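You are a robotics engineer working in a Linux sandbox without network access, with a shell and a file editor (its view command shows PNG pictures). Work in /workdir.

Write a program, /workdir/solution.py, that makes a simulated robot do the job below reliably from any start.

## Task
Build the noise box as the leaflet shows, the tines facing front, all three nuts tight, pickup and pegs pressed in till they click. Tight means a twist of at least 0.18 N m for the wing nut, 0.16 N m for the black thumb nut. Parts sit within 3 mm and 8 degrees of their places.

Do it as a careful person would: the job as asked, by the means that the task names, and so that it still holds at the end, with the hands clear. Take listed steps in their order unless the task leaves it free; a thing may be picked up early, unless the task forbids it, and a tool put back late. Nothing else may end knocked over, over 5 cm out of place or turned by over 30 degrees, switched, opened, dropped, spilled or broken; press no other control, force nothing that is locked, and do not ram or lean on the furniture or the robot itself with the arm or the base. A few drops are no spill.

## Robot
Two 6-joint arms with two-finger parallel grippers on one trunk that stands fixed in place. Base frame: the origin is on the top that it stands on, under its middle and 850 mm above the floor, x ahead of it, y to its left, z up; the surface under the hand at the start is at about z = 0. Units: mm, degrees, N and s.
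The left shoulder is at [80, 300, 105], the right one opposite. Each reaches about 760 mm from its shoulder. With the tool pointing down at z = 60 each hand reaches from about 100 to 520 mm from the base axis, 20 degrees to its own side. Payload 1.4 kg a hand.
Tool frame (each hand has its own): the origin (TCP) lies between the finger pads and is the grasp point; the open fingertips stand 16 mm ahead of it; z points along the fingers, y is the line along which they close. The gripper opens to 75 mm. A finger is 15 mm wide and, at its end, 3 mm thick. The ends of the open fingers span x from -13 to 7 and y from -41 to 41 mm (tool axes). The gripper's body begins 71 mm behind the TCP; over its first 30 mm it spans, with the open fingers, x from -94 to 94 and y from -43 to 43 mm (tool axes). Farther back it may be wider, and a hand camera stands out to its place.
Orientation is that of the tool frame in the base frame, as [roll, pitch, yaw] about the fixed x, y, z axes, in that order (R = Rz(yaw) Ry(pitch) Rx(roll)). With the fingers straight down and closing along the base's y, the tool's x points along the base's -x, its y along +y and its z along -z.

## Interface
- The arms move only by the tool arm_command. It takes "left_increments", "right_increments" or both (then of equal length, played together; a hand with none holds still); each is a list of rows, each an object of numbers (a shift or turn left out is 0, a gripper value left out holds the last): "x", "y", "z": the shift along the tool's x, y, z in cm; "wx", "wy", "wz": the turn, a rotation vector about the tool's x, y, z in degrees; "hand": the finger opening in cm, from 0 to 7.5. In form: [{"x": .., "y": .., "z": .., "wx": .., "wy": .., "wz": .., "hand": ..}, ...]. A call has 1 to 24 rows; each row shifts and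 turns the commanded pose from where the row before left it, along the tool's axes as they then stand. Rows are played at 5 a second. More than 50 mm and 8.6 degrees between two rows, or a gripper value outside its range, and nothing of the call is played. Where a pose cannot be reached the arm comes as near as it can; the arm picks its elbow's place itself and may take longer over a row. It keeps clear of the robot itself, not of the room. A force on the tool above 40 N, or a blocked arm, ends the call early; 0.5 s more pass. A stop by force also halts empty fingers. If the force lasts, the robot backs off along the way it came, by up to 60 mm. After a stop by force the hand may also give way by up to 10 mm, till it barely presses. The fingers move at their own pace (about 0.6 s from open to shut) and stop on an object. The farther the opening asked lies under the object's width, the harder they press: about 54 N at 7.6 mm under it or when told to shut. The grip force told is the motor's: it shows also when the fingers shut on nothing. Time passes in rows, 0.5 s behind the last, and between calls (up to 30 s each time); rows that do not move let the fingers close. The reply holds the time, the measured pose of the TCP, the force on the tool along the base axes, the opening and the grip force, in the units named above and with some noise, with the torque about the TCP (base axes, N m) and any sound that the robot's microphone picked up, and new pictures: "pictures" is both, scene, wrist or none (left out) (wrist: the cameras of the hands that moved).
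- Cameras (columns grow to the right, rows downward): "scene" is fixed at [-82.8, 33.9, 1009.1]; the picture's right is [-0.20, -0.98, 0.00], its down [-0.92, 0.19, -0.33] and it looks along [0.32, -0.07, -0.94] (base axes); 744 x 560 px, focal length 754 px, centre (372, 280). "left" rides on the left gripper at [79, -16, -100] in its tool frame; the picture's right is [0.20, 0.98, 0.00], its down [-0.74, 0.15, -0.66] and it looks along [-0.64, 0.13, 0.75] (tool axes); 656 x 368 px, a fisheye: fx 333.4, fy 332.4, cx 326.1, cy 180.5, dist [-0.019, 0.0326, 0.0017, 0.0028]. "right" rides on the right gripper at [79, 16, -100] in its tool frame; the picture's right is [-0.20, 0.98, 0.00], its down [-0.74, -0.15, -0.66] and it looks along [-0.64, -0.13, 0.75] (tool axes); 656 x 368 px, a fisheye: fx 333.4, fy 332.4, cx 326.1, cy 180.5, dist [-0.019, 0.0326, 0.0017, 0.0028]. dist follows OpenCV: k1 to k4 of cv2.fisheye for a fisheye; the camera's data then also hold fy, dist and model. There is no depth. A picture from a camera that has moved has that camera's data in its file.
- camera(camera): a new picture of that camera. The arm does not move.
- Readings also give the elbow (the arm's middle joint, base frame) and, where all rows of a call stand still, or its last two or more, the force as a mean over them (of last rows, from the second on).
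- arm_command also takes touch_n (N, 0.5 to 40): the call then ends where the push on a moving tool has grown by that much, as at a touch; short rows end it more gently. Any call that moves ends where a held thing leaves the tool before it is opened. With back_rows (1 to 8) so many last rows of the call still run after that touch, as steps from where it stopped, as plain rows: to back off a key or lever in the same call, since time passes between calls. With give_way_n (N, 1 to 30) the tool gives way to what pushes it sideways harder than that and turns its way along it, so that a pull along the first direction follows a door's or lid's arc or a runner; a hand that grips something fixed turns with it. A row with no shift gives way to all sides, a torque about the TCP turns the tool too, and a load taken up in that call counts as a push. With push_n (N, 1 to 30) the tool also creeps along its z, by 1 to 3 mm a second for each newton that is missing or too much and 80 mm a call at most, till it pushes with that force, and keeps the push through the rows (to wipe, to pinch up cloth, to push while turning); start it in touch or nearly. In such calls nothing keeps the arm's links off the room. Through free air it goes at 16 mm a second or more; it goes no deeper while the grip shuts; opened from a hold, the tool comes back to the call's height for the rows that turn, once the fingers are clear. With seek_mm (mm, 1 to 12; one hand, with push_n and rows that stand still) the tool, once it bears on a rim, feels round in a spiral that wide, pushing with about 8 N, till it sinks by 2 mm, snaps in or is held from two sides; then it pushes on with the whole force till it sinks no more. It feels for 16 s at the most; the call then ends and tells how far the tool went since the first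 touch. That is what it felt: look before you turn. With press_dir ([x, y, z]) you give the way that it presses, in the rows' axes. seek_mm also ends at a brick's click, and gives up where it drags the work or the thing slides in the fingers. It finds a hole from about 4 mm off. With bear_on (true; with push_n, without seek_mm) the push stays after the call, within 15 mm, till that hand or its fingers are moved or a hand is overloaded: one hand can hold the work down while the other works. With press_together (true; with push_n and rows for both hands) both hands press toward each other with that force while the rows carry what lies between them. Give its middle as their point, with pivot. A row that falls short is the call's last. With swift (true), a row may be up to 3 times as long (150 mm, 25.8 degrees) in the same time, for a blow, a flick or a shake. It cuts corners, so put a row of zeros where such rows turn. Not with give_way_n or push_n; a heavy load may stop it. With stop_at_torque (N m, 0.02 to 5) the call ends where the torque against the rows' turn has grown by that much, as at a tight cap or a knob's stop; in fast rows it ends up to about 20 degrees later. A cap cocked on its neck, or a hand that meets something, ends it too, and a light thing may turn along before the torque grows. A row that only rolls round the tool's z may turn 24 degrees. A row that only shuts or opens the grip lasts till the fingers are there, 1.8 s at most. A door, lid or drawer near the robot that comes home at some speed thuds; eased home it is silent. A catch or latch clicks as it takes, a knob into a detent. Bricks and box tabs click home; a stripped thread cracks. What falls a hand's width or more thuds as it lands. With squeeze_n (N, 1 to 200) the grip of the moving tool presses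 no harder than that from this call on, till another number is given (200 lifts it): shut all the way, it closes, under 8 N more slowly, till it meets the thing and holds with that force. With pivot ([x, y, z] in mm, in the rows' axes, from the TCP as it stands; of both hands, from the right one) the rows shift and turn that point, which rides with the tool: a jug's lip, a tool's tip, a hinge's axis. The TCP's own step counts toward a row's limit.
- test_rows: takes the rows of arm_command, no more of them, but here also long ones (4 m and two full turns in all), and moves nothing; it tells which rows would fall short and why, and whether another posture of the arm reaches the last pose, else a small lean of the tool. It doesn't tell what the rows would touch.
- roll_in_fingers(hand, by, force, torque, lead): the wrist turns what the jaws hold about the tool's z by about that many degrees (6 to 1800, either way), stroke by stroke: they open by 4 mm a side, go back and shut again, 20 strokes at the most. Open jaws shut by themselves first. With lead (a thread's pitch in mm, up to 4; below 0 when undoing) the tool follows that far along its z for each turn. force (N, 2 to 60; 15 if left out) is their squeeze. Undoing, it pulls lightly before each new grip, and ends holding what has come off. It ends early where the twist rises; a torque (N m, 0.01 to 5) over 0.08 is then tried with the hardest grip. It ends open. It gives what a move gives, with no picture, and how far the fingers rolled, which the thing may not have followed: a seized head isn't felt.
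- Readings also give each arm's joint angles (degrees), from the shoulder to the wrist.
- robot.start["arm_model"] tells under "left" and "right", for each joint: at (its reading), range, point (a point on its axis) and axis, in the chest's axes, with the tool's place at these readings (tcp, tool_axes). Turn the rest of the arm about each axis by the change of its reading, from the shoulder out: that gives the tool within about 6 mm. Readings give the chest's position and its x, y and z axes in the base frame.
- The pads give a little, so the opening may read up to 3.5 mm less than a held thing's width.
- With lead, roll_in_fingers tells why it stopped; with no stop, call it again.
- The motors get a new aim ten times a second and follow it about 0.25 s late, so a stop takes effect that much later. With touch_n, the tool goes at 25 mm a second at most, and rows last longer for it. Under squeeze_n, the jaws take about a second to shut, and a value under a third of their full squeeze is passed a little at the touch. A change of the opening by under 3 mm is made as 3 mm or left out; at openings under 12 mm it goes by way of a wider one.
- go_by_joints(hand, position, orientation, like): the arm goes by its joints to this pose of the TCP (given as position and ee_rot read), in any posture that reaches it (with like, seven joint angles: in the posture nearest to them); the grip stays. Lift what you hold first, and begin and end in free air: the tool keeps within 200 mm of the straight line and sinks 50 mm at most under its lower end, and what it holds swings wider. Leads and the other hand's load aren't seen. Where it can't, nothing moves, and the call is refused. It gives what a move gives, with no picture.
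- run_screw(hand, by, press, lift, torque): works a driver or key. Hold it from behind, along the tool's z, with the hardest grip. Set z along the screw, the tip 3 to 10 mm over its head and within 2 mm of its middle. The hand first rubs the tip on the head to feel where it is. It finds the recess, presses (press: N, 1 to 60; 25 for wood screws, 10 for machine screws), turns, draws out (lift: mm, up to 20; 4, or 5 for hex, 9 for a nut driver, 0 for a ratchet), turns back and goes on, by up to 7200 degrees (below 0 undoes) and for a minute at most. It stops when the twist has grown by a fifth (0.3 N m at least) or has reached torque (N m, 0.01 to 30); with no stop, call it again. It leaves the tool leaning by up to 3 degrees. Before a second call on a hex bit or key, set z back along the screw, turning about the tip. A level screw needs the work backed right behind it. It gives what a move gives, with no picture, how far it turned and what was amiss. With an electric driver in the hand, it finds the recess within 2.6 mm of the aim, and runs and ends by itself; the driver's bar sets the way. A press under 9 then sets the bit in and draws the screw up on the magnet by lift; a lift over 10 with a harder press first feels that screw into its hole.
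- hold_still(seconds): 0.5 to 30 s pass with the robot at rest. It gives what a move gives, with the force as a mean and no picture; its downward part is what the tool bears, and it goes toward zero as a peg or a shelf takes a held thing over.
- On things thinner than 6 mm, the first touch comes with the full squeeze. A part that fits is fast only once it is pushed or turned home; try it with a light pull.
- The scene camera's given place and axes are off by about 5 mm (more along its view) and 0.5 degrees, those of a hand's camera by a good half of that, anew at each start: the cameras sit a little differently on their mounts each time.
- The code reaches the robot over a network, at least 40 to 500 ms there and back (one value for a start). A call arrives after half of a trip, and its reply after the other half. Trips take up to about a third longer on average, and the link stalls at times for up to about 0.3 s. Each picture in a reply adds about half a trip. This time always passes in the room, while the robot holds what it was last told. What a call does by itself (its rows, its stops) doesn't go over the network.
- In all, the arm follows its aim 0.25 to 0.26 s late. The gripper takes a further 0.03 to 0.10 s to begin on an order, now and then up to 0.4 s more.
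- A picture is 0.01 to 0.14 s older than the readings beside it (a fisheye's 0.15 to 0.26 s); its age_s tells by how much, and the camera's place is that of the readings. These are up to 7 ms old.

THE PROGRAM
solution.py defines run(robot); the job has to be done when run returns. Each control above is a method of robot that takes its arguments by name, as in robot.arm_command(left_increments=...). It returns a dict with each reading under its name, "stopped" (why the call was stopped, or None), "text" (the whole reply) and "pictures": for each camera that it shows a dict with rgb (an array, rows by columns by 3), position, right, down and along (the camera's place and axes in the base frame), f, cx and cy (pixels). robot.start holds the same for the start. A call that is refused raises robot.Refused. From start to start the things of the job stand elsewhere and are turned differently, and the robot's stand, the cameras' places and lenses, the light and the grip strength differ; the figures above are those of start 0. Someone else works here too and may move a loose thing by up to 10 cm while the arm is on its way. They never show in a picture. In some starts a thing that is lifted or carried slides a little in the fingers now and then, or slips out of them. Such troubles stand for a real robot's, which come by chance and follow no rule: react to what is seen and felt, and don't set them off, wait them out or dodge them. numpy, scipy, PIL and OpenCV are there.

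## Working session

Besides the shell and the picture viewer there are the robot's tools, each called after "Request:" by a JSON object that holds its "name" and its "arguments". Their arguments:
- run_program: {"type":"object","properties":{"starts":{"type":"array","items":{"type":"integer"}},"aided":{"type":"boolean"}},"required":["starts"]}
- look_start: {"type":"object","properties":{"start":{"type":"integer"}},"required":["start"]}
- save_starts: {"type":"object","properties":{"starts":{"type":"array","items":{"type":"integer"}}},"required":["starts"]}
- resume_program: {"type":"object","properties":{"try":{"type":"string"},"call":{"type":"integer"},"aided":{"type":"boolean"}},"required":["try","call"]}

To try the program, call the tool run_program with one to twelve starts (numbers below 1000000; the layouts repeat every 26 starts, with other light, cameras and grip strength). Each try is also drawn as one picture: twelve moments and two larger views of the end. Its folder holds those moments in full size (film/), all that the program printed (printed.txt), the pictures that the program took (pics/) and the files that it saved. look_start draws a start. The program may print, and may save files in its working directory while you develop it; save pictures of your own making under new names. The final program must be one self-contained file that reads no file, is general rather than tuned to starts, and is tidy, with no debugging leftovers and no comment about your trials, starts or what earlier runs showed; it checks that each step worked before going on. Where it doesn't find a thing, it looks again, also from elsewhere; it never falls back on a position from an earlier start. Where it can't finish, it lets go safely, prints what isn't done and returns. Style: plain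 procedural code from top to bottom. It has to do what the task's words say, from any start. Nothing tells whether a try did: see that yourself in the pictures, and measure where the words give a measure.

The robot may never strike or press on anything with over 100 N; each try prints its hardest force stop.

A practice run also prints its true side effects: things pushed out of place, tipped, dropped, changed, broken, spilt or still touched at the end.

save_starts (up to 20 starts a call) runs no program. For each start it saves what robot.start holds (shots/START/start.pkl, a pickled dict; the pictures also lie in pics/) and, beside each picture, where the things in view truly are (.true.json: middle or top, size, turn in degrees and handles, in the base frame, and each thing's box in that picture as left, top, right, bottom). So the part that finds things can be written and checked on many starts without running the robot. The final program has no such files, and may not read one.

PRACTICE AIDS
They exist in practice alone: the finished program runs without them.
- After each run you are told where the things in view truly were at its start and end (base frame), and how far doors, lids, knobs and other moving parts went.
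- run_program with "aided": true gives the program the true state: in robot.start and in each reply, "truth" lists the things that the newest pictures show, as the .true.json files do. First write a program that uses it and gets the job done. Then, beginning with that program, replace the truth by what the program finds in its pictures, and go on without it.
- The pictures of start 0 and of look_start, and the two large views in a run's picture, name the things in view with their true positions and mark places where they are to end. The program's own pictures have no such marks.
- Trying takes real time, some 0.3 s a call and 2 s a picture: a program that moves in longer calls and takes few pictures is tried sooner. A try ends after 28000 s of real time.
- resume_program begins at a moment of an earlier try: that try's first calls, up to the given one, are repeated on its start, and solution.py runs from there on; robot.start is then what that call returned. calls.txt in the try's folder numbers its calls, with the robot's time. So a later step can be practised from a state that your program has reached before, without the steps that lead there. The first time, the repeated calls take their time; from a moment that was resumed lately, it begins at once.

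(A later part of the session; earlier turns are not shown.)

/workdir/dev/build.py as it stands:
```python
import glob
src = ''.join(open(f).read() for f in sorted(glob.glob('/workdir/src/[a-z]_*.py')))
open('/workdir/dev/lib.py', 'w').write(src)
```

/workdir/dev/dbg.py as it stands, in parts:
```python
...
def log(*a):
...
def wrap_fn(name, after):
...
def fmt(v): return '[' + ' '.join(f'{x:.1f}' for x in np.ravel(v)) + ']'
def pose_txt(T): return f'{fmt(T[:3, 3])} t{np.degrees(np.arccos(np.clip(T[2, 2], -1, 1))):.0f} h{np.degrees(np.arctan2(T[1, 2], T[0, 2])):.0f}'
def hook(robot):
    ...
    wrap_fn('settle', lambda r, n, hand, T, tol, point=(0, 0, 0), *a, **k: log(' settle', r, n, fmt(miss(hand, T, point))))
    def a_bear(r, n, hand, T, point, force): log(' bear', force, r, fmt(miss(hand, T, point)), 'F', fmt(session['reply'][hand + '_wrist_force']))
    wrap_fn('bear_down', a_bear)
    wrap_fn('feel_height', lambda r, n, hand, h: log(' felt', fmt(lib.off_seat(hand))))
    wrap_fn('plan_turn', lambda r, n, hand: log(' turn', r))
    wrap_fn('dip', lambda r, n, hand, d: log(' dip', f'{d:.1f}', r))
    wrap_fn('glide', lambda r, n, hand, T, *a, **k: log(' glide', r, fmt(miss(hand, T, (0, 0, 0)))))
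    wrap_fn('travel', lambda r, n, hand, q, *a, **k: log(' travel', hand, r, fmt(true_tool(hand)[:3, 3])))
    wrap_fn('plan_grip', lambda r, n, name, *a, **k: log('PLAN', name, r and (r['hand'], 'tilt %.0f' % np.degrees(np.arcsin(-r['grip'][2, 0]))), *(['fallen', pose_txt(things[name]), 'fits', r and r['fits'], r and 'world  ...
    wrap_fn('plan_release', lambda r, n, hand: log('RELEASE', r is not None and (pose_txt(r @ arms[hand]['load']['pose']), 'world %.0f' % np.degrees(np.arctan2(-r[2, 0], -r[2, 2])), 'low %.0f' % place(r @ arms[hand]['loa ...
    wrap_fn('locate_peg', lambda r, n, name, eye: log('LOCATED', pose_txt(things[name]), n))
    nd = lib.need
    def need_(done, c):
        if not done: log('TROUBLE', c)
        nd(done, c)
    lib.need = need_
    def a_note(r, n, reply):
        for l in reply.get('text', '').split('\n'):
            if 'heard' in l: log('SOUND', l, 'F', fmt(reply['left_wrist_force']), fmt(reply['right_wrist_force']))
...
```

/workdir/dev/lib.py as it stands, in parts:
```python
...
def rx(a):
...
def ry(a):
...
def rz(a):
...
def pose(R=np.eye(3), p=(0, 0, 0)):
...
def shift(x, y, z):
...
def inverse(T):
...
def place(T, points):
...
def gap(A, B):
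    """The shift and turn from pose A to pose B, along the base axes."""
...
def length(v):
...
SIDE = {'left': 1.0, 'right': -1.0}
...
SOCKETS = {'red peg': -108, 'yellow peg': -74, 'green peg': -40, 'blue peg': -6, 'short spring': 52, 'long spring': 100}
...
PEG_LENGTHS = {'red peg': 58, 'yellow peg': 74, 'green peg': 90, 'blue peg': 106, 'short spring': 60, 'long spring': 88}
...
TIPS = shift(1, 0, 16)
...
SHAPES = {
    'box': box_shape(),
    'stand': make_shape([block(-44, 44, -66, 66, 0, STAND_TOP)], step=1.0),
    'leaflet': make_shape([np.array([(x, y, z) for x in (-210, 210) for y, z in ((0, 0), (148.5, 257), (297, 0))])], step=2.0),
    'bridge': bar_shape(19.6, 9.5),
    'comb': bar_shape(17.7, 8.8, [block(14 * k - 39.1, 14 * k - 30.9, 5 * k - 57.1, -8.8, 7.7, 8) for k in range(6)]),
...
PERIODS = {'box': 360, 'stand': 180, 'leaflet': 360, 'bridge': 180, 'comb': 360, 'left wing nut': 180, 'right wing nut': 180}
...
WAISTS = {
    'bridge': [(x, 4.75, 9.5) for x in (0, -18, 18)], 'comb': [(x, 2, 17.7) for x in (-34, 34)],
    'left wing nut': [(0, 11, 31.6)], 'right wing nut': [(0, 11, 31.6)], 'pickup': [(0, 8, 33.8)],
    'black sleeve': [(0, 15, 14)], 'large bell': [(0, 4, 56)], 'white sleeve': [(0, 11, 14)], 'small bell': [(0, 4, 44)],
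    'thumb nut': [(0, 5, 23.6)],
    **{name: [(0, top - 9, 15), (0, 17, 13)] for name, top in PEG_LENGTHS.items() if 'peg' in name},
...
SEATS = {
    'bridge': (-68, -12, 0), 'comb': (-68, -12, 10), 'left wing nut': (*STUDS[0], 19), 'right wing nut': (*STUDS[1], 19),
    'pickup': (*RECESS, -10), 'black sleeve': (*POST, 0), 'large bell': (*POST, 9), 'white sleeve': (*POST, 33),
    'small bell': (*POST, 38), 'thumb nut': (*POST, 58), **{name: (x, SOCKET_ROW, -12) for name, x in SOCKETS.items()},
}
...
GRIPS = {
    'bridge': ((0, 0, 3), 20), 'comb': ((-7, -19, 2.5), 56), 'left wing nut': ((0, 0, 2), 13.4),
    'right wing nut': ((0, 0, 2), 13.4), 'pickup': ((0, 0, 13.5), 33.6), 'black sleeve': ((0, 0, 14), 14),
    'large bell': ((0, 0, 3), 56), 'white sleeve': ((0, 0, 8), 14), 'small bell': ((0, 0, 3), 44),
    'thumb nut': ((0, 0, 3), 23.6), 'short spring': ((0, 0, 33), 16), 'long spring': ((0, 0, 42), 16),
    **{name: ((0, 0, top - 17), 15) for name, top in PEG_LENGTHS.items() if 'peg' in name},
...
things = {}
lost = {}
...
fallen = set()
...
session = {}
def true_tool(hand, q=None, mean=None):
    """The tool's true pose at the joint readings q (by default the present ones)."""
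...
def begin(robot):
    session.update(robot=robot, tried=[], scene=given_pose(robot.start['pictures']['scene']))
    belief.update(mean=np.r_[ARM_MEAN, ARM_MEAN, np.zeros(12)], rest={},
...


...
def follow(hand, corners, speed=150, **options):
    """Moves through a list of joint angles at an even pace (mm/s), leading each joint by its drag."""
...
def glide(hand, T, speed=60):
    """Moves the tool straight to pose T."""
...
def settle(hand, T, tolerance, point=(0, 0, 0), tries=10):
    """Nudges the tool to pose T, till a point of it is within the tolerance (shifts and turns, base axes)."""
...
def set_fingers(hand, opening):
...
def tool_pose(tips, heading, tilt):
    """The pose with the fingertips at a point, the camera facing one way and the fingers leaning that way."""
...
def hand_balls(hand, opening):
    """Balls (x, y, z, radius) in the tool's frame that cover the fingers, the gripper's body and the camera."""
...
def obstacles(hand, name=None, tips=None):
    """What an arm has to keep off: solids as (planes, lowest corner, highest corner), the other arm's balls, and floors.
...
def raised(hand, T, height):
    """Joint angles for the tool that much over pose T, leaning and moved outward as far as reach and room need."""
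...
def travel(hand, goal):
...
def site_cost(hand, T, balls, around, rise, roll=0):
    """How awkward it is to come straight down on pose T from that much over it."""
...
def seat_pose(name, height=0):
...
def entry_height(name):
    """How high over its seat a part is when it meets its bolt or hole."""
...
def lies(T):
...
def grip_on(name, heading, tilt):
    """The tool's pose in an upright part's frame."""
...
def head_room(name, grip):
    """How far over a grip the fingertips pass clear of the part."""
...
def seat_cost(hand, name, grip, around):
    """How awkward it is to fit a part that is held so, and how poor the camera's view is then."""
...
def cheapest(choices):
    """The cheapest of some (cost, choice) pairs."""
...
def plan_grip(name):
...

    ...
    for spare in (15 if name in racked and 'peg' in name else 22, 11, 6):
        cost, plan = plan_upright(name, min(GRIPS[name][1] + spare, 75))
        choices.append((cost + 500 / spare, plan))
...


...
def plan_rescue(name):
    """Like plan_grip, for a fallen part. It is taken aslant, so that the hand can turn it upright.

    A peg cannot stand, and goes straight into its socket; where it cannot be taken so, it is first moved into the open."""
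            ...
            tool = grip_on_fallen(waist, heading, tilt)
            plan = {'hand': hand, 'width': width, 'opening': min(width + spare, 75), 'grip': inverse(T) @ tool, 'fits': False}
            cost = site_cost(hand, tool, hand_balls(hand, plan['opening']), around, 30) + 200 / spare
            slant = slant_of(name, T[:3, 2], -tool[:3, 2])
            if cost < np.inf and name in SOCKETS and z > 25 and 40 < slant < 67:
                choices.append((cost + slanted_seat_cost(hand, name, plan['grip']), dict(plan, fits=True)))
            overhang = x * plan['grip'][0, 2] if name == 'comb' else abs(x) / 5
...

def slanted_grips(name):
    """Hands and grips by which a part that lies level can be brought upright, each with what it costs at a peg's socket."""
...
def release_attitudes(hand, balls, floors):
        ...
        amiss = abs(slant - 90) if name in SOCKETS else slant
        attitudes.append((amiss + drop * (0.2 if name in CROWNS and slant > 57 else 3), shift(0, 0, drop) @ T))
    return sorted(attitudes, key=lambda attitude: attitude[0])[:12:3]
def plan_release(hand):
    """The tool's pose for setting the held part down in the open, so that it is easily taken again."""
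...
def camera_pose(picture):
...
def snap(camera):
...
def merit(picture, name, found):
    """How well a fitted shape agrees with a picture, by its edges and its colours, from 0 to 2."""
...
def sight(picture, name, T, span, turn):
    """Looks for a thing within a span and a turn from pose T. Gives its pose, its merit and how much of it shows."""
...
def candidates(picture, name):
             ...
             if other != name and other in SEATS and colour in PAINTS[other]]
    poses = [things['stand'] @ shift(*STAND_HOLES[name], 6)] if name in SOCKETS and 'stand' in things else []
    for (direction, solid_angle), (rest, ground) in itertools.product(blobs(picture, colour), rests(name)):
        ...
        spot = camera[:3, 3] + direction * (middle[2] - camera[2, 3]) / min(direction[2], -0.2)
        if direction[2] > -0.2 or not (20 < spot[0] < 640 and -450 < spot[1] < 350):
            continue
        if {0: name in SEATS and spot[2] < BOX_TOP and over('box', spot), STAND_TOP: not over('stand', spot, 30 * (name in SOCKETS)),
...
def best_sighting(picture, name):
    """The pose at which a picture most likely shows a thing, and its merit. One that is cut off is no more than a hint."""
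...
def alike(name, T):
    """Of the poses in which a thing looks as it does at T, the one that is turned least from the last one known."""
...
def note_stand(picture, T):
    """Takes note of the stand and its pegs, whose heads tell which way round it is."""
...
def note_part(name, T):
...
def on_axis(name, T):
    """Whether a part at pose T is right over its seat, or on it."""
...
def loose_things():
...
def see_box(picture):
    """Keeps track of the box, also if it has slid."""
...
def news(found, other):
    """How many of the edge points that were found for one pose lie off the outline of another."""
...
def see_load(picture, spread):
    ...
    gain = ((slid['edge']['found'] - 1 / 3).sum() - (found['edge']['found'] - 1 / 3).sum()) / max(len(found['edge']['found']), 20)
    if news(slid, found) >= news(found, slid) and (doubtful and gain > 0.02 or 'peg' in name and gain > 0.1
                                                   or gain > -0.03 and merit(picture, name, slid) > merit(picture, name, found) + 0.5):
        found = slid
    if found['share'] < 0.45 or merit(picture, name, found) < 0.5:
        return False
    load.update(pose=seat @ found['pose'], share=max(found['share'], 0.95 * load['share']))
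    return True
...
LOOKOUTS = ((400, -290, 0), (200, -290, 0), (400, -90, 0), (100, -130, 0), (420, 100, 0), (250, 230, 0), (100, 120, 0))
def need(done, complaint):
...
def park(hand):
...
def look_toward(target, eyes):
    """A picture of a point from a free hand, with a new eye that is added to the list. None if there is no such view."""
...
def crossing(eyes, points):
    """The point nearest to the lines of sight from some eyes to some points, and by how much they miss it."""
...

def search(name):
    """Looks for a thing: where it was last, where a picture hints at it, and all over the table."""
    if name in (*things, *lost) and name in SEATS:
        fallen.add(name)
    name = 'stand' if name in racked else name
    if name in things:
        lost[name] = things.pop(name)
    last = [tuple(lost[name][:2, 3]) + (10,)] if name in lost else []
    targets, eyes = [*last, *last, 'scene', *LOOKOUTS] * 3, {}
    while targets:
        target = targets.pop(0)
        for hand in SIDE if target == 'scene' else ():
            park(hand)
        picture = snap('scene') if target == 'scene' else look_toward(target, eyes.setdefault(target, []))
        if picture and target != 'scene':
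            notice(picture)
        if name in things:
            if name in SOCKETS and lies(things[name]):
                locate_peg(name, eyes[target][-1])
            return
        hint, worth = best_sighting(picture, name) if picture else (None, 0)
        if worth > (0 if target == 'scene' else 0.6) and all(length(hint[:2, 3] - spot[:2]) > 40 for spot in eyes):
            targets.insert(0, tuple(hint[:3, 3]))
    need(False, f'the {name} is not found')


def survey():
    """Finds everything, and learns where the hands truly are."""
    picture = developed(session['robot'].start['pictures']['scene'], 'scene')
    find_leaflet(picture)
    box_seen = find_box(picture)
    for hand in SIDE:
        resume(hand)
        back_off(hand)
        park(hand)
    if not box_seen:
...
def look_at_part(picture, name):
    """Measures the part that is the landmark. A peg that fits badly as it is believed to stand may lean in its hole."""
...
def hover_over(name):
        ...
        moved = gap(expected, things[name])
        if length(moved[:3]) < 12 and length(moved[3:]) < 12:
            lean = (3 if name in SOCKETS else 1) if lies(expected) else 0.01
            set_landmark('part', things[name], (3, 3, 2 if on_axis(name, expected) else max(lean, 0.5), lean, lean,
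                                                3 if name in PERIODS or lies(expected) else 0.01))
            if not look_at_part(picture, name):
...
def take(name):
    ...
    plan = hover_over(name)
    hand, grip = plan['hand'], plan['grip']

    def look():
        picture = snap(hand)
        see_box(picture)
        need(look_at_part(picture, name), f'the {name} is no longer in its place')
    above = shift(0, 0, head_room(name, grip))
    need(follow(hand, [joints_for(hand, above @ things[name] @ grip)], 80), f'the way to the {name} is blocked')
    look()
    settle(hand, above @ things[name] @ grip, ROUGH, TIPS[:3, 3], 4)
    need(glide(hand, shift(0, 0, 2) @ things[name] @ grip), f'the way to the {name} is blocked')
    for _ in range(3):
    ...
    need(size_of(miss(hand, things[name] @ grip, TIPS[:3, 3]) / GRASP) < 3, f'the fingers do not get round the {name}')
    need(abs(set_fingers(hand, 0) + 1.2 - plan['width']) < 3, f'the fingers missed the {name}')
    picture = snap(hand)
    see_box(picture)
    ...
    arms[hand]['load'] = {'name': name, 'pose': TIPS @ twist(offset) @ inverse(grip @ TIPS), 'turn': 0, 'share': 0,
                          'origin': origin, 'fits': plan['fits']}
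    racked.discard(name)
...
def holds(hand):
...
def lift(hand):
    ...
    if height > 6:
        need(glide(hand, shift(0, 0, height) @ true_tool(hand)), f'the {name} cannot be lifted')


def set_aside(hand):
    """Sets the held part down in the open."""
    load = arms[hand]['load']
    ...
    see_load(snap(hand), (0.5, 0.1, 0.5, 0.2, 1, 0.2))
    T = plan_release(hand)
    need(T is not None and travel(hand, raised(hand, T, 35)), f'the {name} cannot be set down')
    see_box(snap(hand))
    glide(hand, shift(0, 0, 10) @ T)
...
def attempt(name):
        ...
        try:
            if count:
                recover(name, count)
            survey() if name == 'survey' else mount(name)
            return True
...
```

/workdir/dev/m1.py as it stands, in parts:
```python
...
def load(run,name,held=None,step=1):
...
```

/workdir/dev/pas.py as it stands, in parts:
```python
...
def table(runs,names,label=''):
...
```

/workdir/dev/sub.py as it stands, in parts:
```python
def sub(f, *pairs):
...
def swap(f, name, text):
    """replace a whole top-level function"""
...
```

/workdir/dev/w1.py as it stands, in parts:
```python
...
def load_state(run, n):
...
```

```bash
cd /workdir; grep -h "SLID" runs/035_start147/log.txt | cut -c1-150 | head -5; cat > /tmp/e.py <<'EOF'
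from sub import *
sub('h_finding', """        if direction[2] > -0.2 or not (20 < spot[0] < 640 and -450 < spot[1] < 350):
""", """        if direction[2] > -0.2 or not ((115 if abs(spot[1]) > 170 else 20) < spot[0] < 640 and -450 < spot[1] < 350):
""", """    poses = [things['stand']""", """    taken += [seat_pose('pickup', 7)[:3, 3] - camera[:3, 3]] if 'wing' in name else []
    poses = [things['stand']""")
swap('h_finding', 'notice', '''
def stays(picture, name, T, worth):
    """Whether a thing that was sighted at T is more likely where it was believed to be."""
    off = length(T[:3, 3] - things[name][:3, 3])
    if off < 25 and length(T[:3, 3] - camera_pose(picture)[:3, 3]) > 380:
        return True
    X, other, _ = sight(picture, name, things[name], 6, 3) if off > 12 else (T, 0, 0)
    return other > worth - 0.3 and length(X[:3, 3] - T[:3, 3]) > 12


def notice(picture):
    """Takes note of the leaflet and of the loose things that stand clearly in a hand's picture."""
    T, worth, shown = sight(picture, 'leaflet', things['leaflet'], 30, 3)
    if worth > 1.3 and shown > 0.3 and camera_pose(picture)[2, 3] > 200 and length(gap(T, things['leaflet'])[:3]) < 45:
        things['leaflet'] = T
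    for name in sorted(loose_things(), key=lambda name: name in things):
        T, worth = best_sighting(picture, name)
        if worth > 1.4 and not lies(T) and not (name in things and stays(picture, name, T, worth)):
            if name == 'stand':
                note_stand(picture, alike(name, T))
            else:
                note_part(name, T)
''')
swap('j_steps', 'locate_peg', '''
def agreed(name, *sightings):
    """The pose on which two sightings (eye, pose, merit) of a part agree; None if they do not, or come from one side."""
    eyes, poses, _ = zip(*sorted(sightings, key=lambda sighting: -sighting[2]))
    if length(eyes[0] - eyes[1]) < 70:
        return None
    if name in SOCKETS and lies(poses[0]):
        ends = np.array([(0, 0, 17), (0, 0, PEG_LENGTHS[name] - 8)])
        (foot, a), (head, b) = (crossing(eyes, [place(T, end) for T in poses]) for end in ends)
        x, y, z = head - foot
        T = pose(rz(np.degrees(np.arctan2(y, x))) @ ry(np.degrees(np.arctan2(np.hypot(x, y), z))), foot) @ shift(*-ends[0])
        return T if max(a, b) < 7 and abs(length(head - foot) - length(ends[1] - ends[0])) < 12 else None
    middles = [place(T, SHAPES[name]['solids'][0].mean(0)) for T in poses]
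    point, apart = crossing(eyes, middles)
    off = point - middles[0]
    return shift(*off * (length(off) > 8)) @ poses[0] if apart < 7 and -3 < point[2] < 140 else None


def glance(target, eyes):
    """A picture of a point, of which note is taken, or else one of the whole table."""
    if target is None:
        for hand in SIDE:
            park(hand)
        return snap('scene')
    picture = look_toward(target, eyes)
    if picture:
        notice(picture)
    return picture
''')
swap('j_steps', 'search', '''
def search(name):
    """Looks for a thing: where it was last, where a picture hints at it, and all over the table.

    A part that has fallen over or shows badly is found once two views agree on it."""
    if name in (*things, *lost) and name in SEATS:
        fallen.add(name)
    name = 'stand' if name in racked else name
    if name in things:
        lost[name] = things.pop(name)
    last = [tuple(lost[name][:2, 3]) + (10,)] if name in lost else []
    eyes, hints, sightings, best = {}, [], [], (np.inf, None)
    for enough in (2.1, 1.6, 1.2):
        targets = [*last, *last, None, *LOOKOUTS]
        while targets and -best[0] < enough:
            target = targets.pop(0)
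            picture = glance(target, eyes.setdefault(target, []))
            if name in things:
                return
            T, worth = best_sighting(picture, name) if picture else (None, 0)
            if worth > (0.6 if target else 0):
                sighting = camera_pose(picture)[:3, 3], T, worth
                if all(length(T[:3, 3] - hint) > 30 for hint in hints):
                    hints.append(T[:3, 3])
                    eyes[tuple(T[:3, 3])] = [sighting[0]]
                    targets[:0] = [tuple(T[:3, 3])] * (3 if worth > 1 else 1)
                if target and name in SEATS:
                    pairs = [(-worth - other[2], agreed(name, other, sighting)) for other in sightings]
                    best = cheapest([best, *(pair for pair in pairs if pair[1] is not None)])
                    sightings.append(sighting)
        if -best[0] >= enough:
            session['blind'] |= enough < 2
            return note_part(name, best[1])
    need(False, f'the {name} is not found')
''')
swap('g_planning', 'plan_grip', '''
def grip_plan(hand, width, opening, grip, kind):
    """How a part is taken: the grip is the tool's pose in its frame; the kind is 'fit', 'move' or 'blind'."""
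    return {'hand': hand, 'width': width, 'opening': min(opening, 75), 'grip': grip, 'kind': kind}


def plan_grip(name):
    """The best way to take a part; None if there is none."""
    movable, plan = name not in racked and not on_axis(name, things[name]), None
    if not (movable and session['blind']):
        plan = plan_rescue(name) if lies(things[name]) else plan_upright(name, 15 if name in racked and 'peg' in name else 22)[1]
    return plan or (plan_seizure(name) if movable else None)
''')
swap('g_planning', 'plan_upright', '''
def plan_upright(name, spare):
    """The cost and the plan for taking an upright part and fitting it.

    The fingers open by the spare more than the part is wide, or by less where room is short."""
    (tips, width), anyhow, best = GRIPS[name], range(0, 360, 15), (np.inf, None)
    headings = (0, 180) if name in PERIODS else anyhow
    for hand in SIDE:
        at_pick, at_seat = (obstacles(hand, name, place(T, tips)) for T in (things[name], seat_pose(name)))
        wide = hand_balls(hand, min(width + spare, 75))
        rise = max(head_room(name, grip_on(name, 0, 0)) + 3, (entry_height(name) + 12) * on_axis(name, things[name]))
        for tilt in (0, 8, -8, 16, -16, 24, -24, 32, -32, 40):
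            cost = 500 / spare + (tilt / 8) ** 2 * (2 if name in SOCKETS and tilt < -10 else 0.7)
            if cost + 15 > best[0]:
                continue
            picks = {h: site_cost(hand, things[name] @ grip_on(name, h, tilt), wide, at_pick, rise) for h in headings}
            if min(picks.values()) == np.inf:
                continue
            seats = {h: seat_cost(hand, name, grip_on(name, h, tilt), at_seat)
                     for h in (headings if name in ('bridge', 'comb') else anyhow)}
            best = cheapest([best] + [(cost + picks[h] + (seats[h] if name == 'comb' else min(seats.values())),
                                       grip_plan(hand, width, width + spare, grip_on(name, h, tilt), 'fit')) for h in picks])
    return cheapest([best, plan_upright(name, spare / 2)]) if best[0] > 90 + 500 / spare and spare > 8 else best
''')
sub('g_planning', '''    """Like plan_grip, for a fallen part. It is taken aslant, so that the hand can turn it upright.
''', '''    """The plan for a fallen part. It is taken aslant, so that the hand can turn it upright.
''', """            plan = {'hand': hand, 'width': width, 'opening': min(width + spare, 75), 'grip': inverse(T) @ tool, 'fits': False}
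""", """            plan = grip_plan(hand, width, width + spare, inverse(T) @ tool, 'move')
""", "dict(plan, fits=True)", "dict(plan, kind='fit')", """def slanted_grips(name):""", '''def plan_seizure(name):
    """The plan for a part that shows badly or has no room for a proper grip: any side will do to move it into the open."""
    T, best = things[name], (np.inf, None)
    for hand, (x, z, _) in itertools.product(SIDE, WAISTS[name]):
        waist = place(T, (x, 0, z))
        around = obstacles(hand, name, waist - (0, 0, 4))
        for heading in range(0, 360, 20):
            points = (place(T, SHAPES[name]['points']) - waist) @ rz(heading)
            strip = points[np.abs(points[:, 0]) < 7]
            middle, width = strip[:, 1].max() - np.ptp(strip[:, 1]) / 2, np.ptp(strip[:, 1])
            for spare, roll, tilt, aside in itertools.product((26, 12), (0, 20, -20), (0, 18, -18, 36, -36), (0, 3.5)):
                cost = width + 400 / spare + abs(roll) + (tilt / 12) ** 2 + 2 * aside
                if width + spare / 2 < 72 and cost + 10 < best[0]:
                    height = strip[:, 2].min() + 2.5 + (width + spare + 6) / 2 * abs(rx(roll)[1, 2])
                    tool = tool_pose(waist + rz(heading) @ (aside, middle, height), heading, tilt) @ TIPS @ pose(rx(roll)) @ inverse(TIPS)
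                    plan = grip_plan(hand, width, width + spare, inverse(T) @ tool, 'blind')
                    best = cheapest([best, (cost + site_cost(hand, tool, hand_balls(hand, plan['opening']), around, 30), plan)])
    return best[1]


def slanted_grips(name):''',
"attitudes.append((amiss + drop", "attitudes.append((amiss + abs(tilt) / 20 + drop")
sub('j_steps', """        if length(moved[:3]) < 12 and length(moved[3:]) < 12:
""", """        if length(moved[:3]) < 12 and length(moved[3:]) < 12:
            if plan['kind'] == 'blind':
                return plan
""", """    hand, grip = plan['hand'], plan['grip']

    def look():
        picture = snap(hand)
        see_box(picture)
        need(look_at_part(picture, name), f'the {name} is no longer in its place')
""", """    hand, grip, blind = plan['hand'], plan['grip'], plan['kind'] == 'blind'

    def look():
        picture = snap(hand)
        see_box(picture)
        return blind or look_at_part(picture, name)
""", """    look()
    settle(hand, above""", """    need(look(), f'the {name} is no longer in its place')
    settle(hand, above""",
"""    need(abs(set_fingers(hand, 0) + 1.2 - plan['width']) < 3, f'the fingers missed the {name}')
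""", """    need(abs(set_fingers(hand, 0) + 1.2 - plan['width']) < 3 or blind and holds(hand), f'the fingers missed the {name}')
    session['blind'] = False
""", "'fits': plan['fits']}", "'fits': plan['kind'] == 'fit'}",
"""        need(glide(hand, shift(0, 0, height) @ true_tool(hand)), f'the {name} cannot be lifted')
""", """        need(glide(hand, shift(0, 0, height) @ true_tool(hand))
             or holds(hand) and follow(hand, [raised(hand, true_tool(hand), height)], 60), f'the {name} cannot be lifted')
""", '''    """Sets the held part down in the open."""''', '''    """Sets the held part down in the open, or failing that where it was taken."""''',
"""    T = plan_release(hand)
    need(T is not None and travel(hand, raised(hand, T, 35)), f'the {name} cannot be set down')
""", """    places = plan_release(hand), load['origin'] @ inverse(load['pose'])
    T = next((T for T in places if T is not None and holds(hand) and travel(hand, raised(hand, T, 35))), None)
    need(T is not None, f'the {name} cannot be set down')
""")
sub('k_run', """        try:
            if count:
""", """        session['blind'] = name in fallen and count in (3, 6)
        try:
            if count:
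""")
sub('e_belief', 'robot=robot, tried=[]', 'robot=robot, tried=[], blind=False')
sub('i_seeing', """    if news(slid, found) >= news(found, slid) and (doubtful and gain > 0.02 or 'peg' in name and gain > 0.1
                                                   or gain > -0.03 and merit(picture, name, slid) > merit(picture, name, found) + 0.5):
        found = slid
    if found['share'] < 0.45 or merit(picture, name, found) < 0.5:
        return False
""", """    better = (doubtful and gain > 0.02 or name in SOCKETS and gain > (0.1 if 'peg' in name else 0.2)
              or gain > -0.03 and merit(picture, name, slid) > merit(picture, name, found) + 0.5)
    if better and ('sleeve' not in name or news(slid, found) >= news(found, slid)):
        found = slid
    if found['share'] < 0.33 or merit(picture, name, found) < (0.9 if found['share'] < 0.45 else 0.5):
        return False
""")
sub('../dev/dbg.py', "r and r['fits']", "r and r['kind']", """    wrap_fn('locate_peg', lambda r, n, name, eye: log('LOCATED', pose_txt(things[name]), n))
""", """    wrap_fn('search', lambda r, n, name: log('FOUND', name, pose_txt(things[name]) if name in things else '-', n, 'blind' * session['blind']))
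    wrap_fn('agreed', lambda r, n, name, a, b: r is not None and log('  agreed', pose_txt(r), f'{a[2]:.2f} {b[2]:.2f}'))
    wrap_fn('plan_seizure', lambda r, n, name: log('SEIZE', name, r and (r['hand'], f"w{r['width']:.0f} o{r['opening']:.0f}", fmt((things[name] @ r['grip'])[2, :3]))))
""")
EOF
cd /workdir/dev && PYTHONPATH=.:$PYTHONPATH python3 /tmp/e.py && python3 build.py
```

```text
[495 1127s]   load True 0.56/1.13 47 [0.0 -0.0 0.0 0.0 -0.1 0.0] SLID 0.59/1.41 53 [5.5 -1.5 3.9 -3.2 -11.2 -0.0] rel [130.7 23.2 -14.1 8.4 -10.8 103.
[775 1579s]   load True 0.52/1.18 48 [0.0 0.0 -0.0 -0.0 0.0 0.0] SLID 0.70/1.35 65 [-0.2 0.0 0.6 -0.4 0.6 0.1] rel [-0.3 0.4 77.4 -3.6 0.8 -3.1] open 
[1320 2470s]   load True 0.64/1.05 30 [0.0 0.1 -0.0 0.1 -0.0 -0.0] SLID 0.74/1.19 40 [0.0 1.1 1.6 -2.6 -1.4 -0.0] rel [-0.5 1.4 1.4 -2.8 -1.2 0.4] ope
```

```bash
cd /workdir/dev; grep -h "LOCATED\|STATE.*fell" ../runs/038_start1{68,70,71,72}/log.txt | grep -A1 "fell red\|fell blue\|fell green" | cut -c1-90; cat > w12.py <<'EOF'
from w1 import *
import time
def P(p, t, h): return pose(rz(h) @ ry(t), p)
def go(run, n, name, T):
    racked.update(STAND_HOLES); lost.clear(); things.clear(); mounted.clear(); load_state(run, n); session['blind'] = False; things[name] = T; racked.discard(name); t = time.time(); p = lib.plan_seizure(name)
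    print(run, name, p and (p['hand'], round(p['width']), round(p['opening']), (T @ p['grip'])[2, :3].round(2), (T @ p['grip'] @ TIPS)[:3, 3].round()), f'{time.time() - t:.1f}s')
if __name__ == '__main__':
    go('038_start171', 123, 'left wing nut', pose(rz(44 + 90) @ rx(90), (395, 21, 6.9)))
    go('038_start167', 319, 'black sleeve', P((198, -183, 0), 0, 0))
EOF
python3 w12.py
```

```text
[606 1002s] STATE 606 fell green peg
[622 1038s] LOCATED [137.0 221.7 25.9] t102 h-48 3
--
[806 1447s] STATE 806 fell blue peg
[852 1576s] LOCATED [266.6 141.9 4.5] t88 h157 4
--
[521 1013s] STATE 521 fell red peg
[535 1046s] LOCATED [194.9 279.3 31.1] t116 h38 4
--
[1633 3959s] STATE 1633 fell blue peg
[1680 4092s] LOCATED [209.1 179.9 31.4] t103 h-94 3
--
[1222 2908s] STATE 1222 fell red peg
[1239 2954s] LOCATED [194.7 232.1 34.2] t119 h135 4
--
[1453 3450s] STATE 1453 fell green peg
[1471 3499s] LOCATED [166.5 164.4 6.9] t90 h138 4
--
[1558 3709s] STATE 1558 fell blue peg
[1634 3939s] LOCATED [299.2 207.9 0.3] t57 h-108 3
038_start171 left wing nut ('left', 26, 52, array([-0., -0., -1.]), array([403.,  29.,   3.])) 1.8s
038_start167 black sleeve ('right', 14, 40, array([-0.59,  0.  , -0.81]), array([ 198., -183.,    6.])) 7.5s
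```

```bash
cd /workdir; ls; wc -l src/*.py; cat solution.py; ls dev | tr '\n' ' '
```

```text
dev
pics
runs
shots
solution.py
src
src_v031
src_v036
start0
v
   176 src/a_geometry.py
    50 src/b_shapes.py
   160 src/c_parts.py
   162 src/d_vision.py
   118 src/e_belief.py
   155 src/f_motion.py
   408 src/g_planning.py
   224 src/h_finding.py
   125 src/i_seeing.py
   532 src/j_steps.py
    95 src/k_run.py
  2205 total
import sys; sys.path.insert(0, '/workdir/dev')
from exp15 import make, SEATS
run = make(0.75, list(SEATS)[2:])
E.pkl __pycache__ allF.pkl at.py b1.py b2.py b3.py b4.py b5.py b6.py base.py build.py cam.py col.pkl d1.py d2.py data.py dbg.py det0.pkl det1.pkl exp1.py exp10.py exp11.py exp12.py exp13.py exp14.py exp15.py exp2.py exp3.py exp4.py exp5.py exp6.py exp7.py exp8.py exp9.py f1.py f2.py f3.py f4.py f5.py f6.py f7.py fit0.py g.pkl g1.pkl g1.py g2.py g3.py k1.py k2.py kin.py lg.sh lib.py m1.py m2.py m3.py p1.py p1a.txt p1b.txt p2.py p3.py par.py pas.py q.py q1.py q2.py q3.py q4.py q5.py q6.py q7.py q8.py q9.py r1.py r2.py r3.py r4.py r5.py rec.py rp.py s1.py s10.py s11.py s12.py s2.py s3.py s9.py sheet.py show.py show2.py sub.py t1.py t1.txt t10.py t2.py t2.txt t3.py t4.py t5.py t6.py t7.py t8.py t9.py tn.py tru.py v1.py v2.py v3.py views.pkl vis.py w1.py w10.py w11.py w12.py w2.py w3.py w4.py w5.py w6.py w7.py w8.py w9.py z1.py z2.py 
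```

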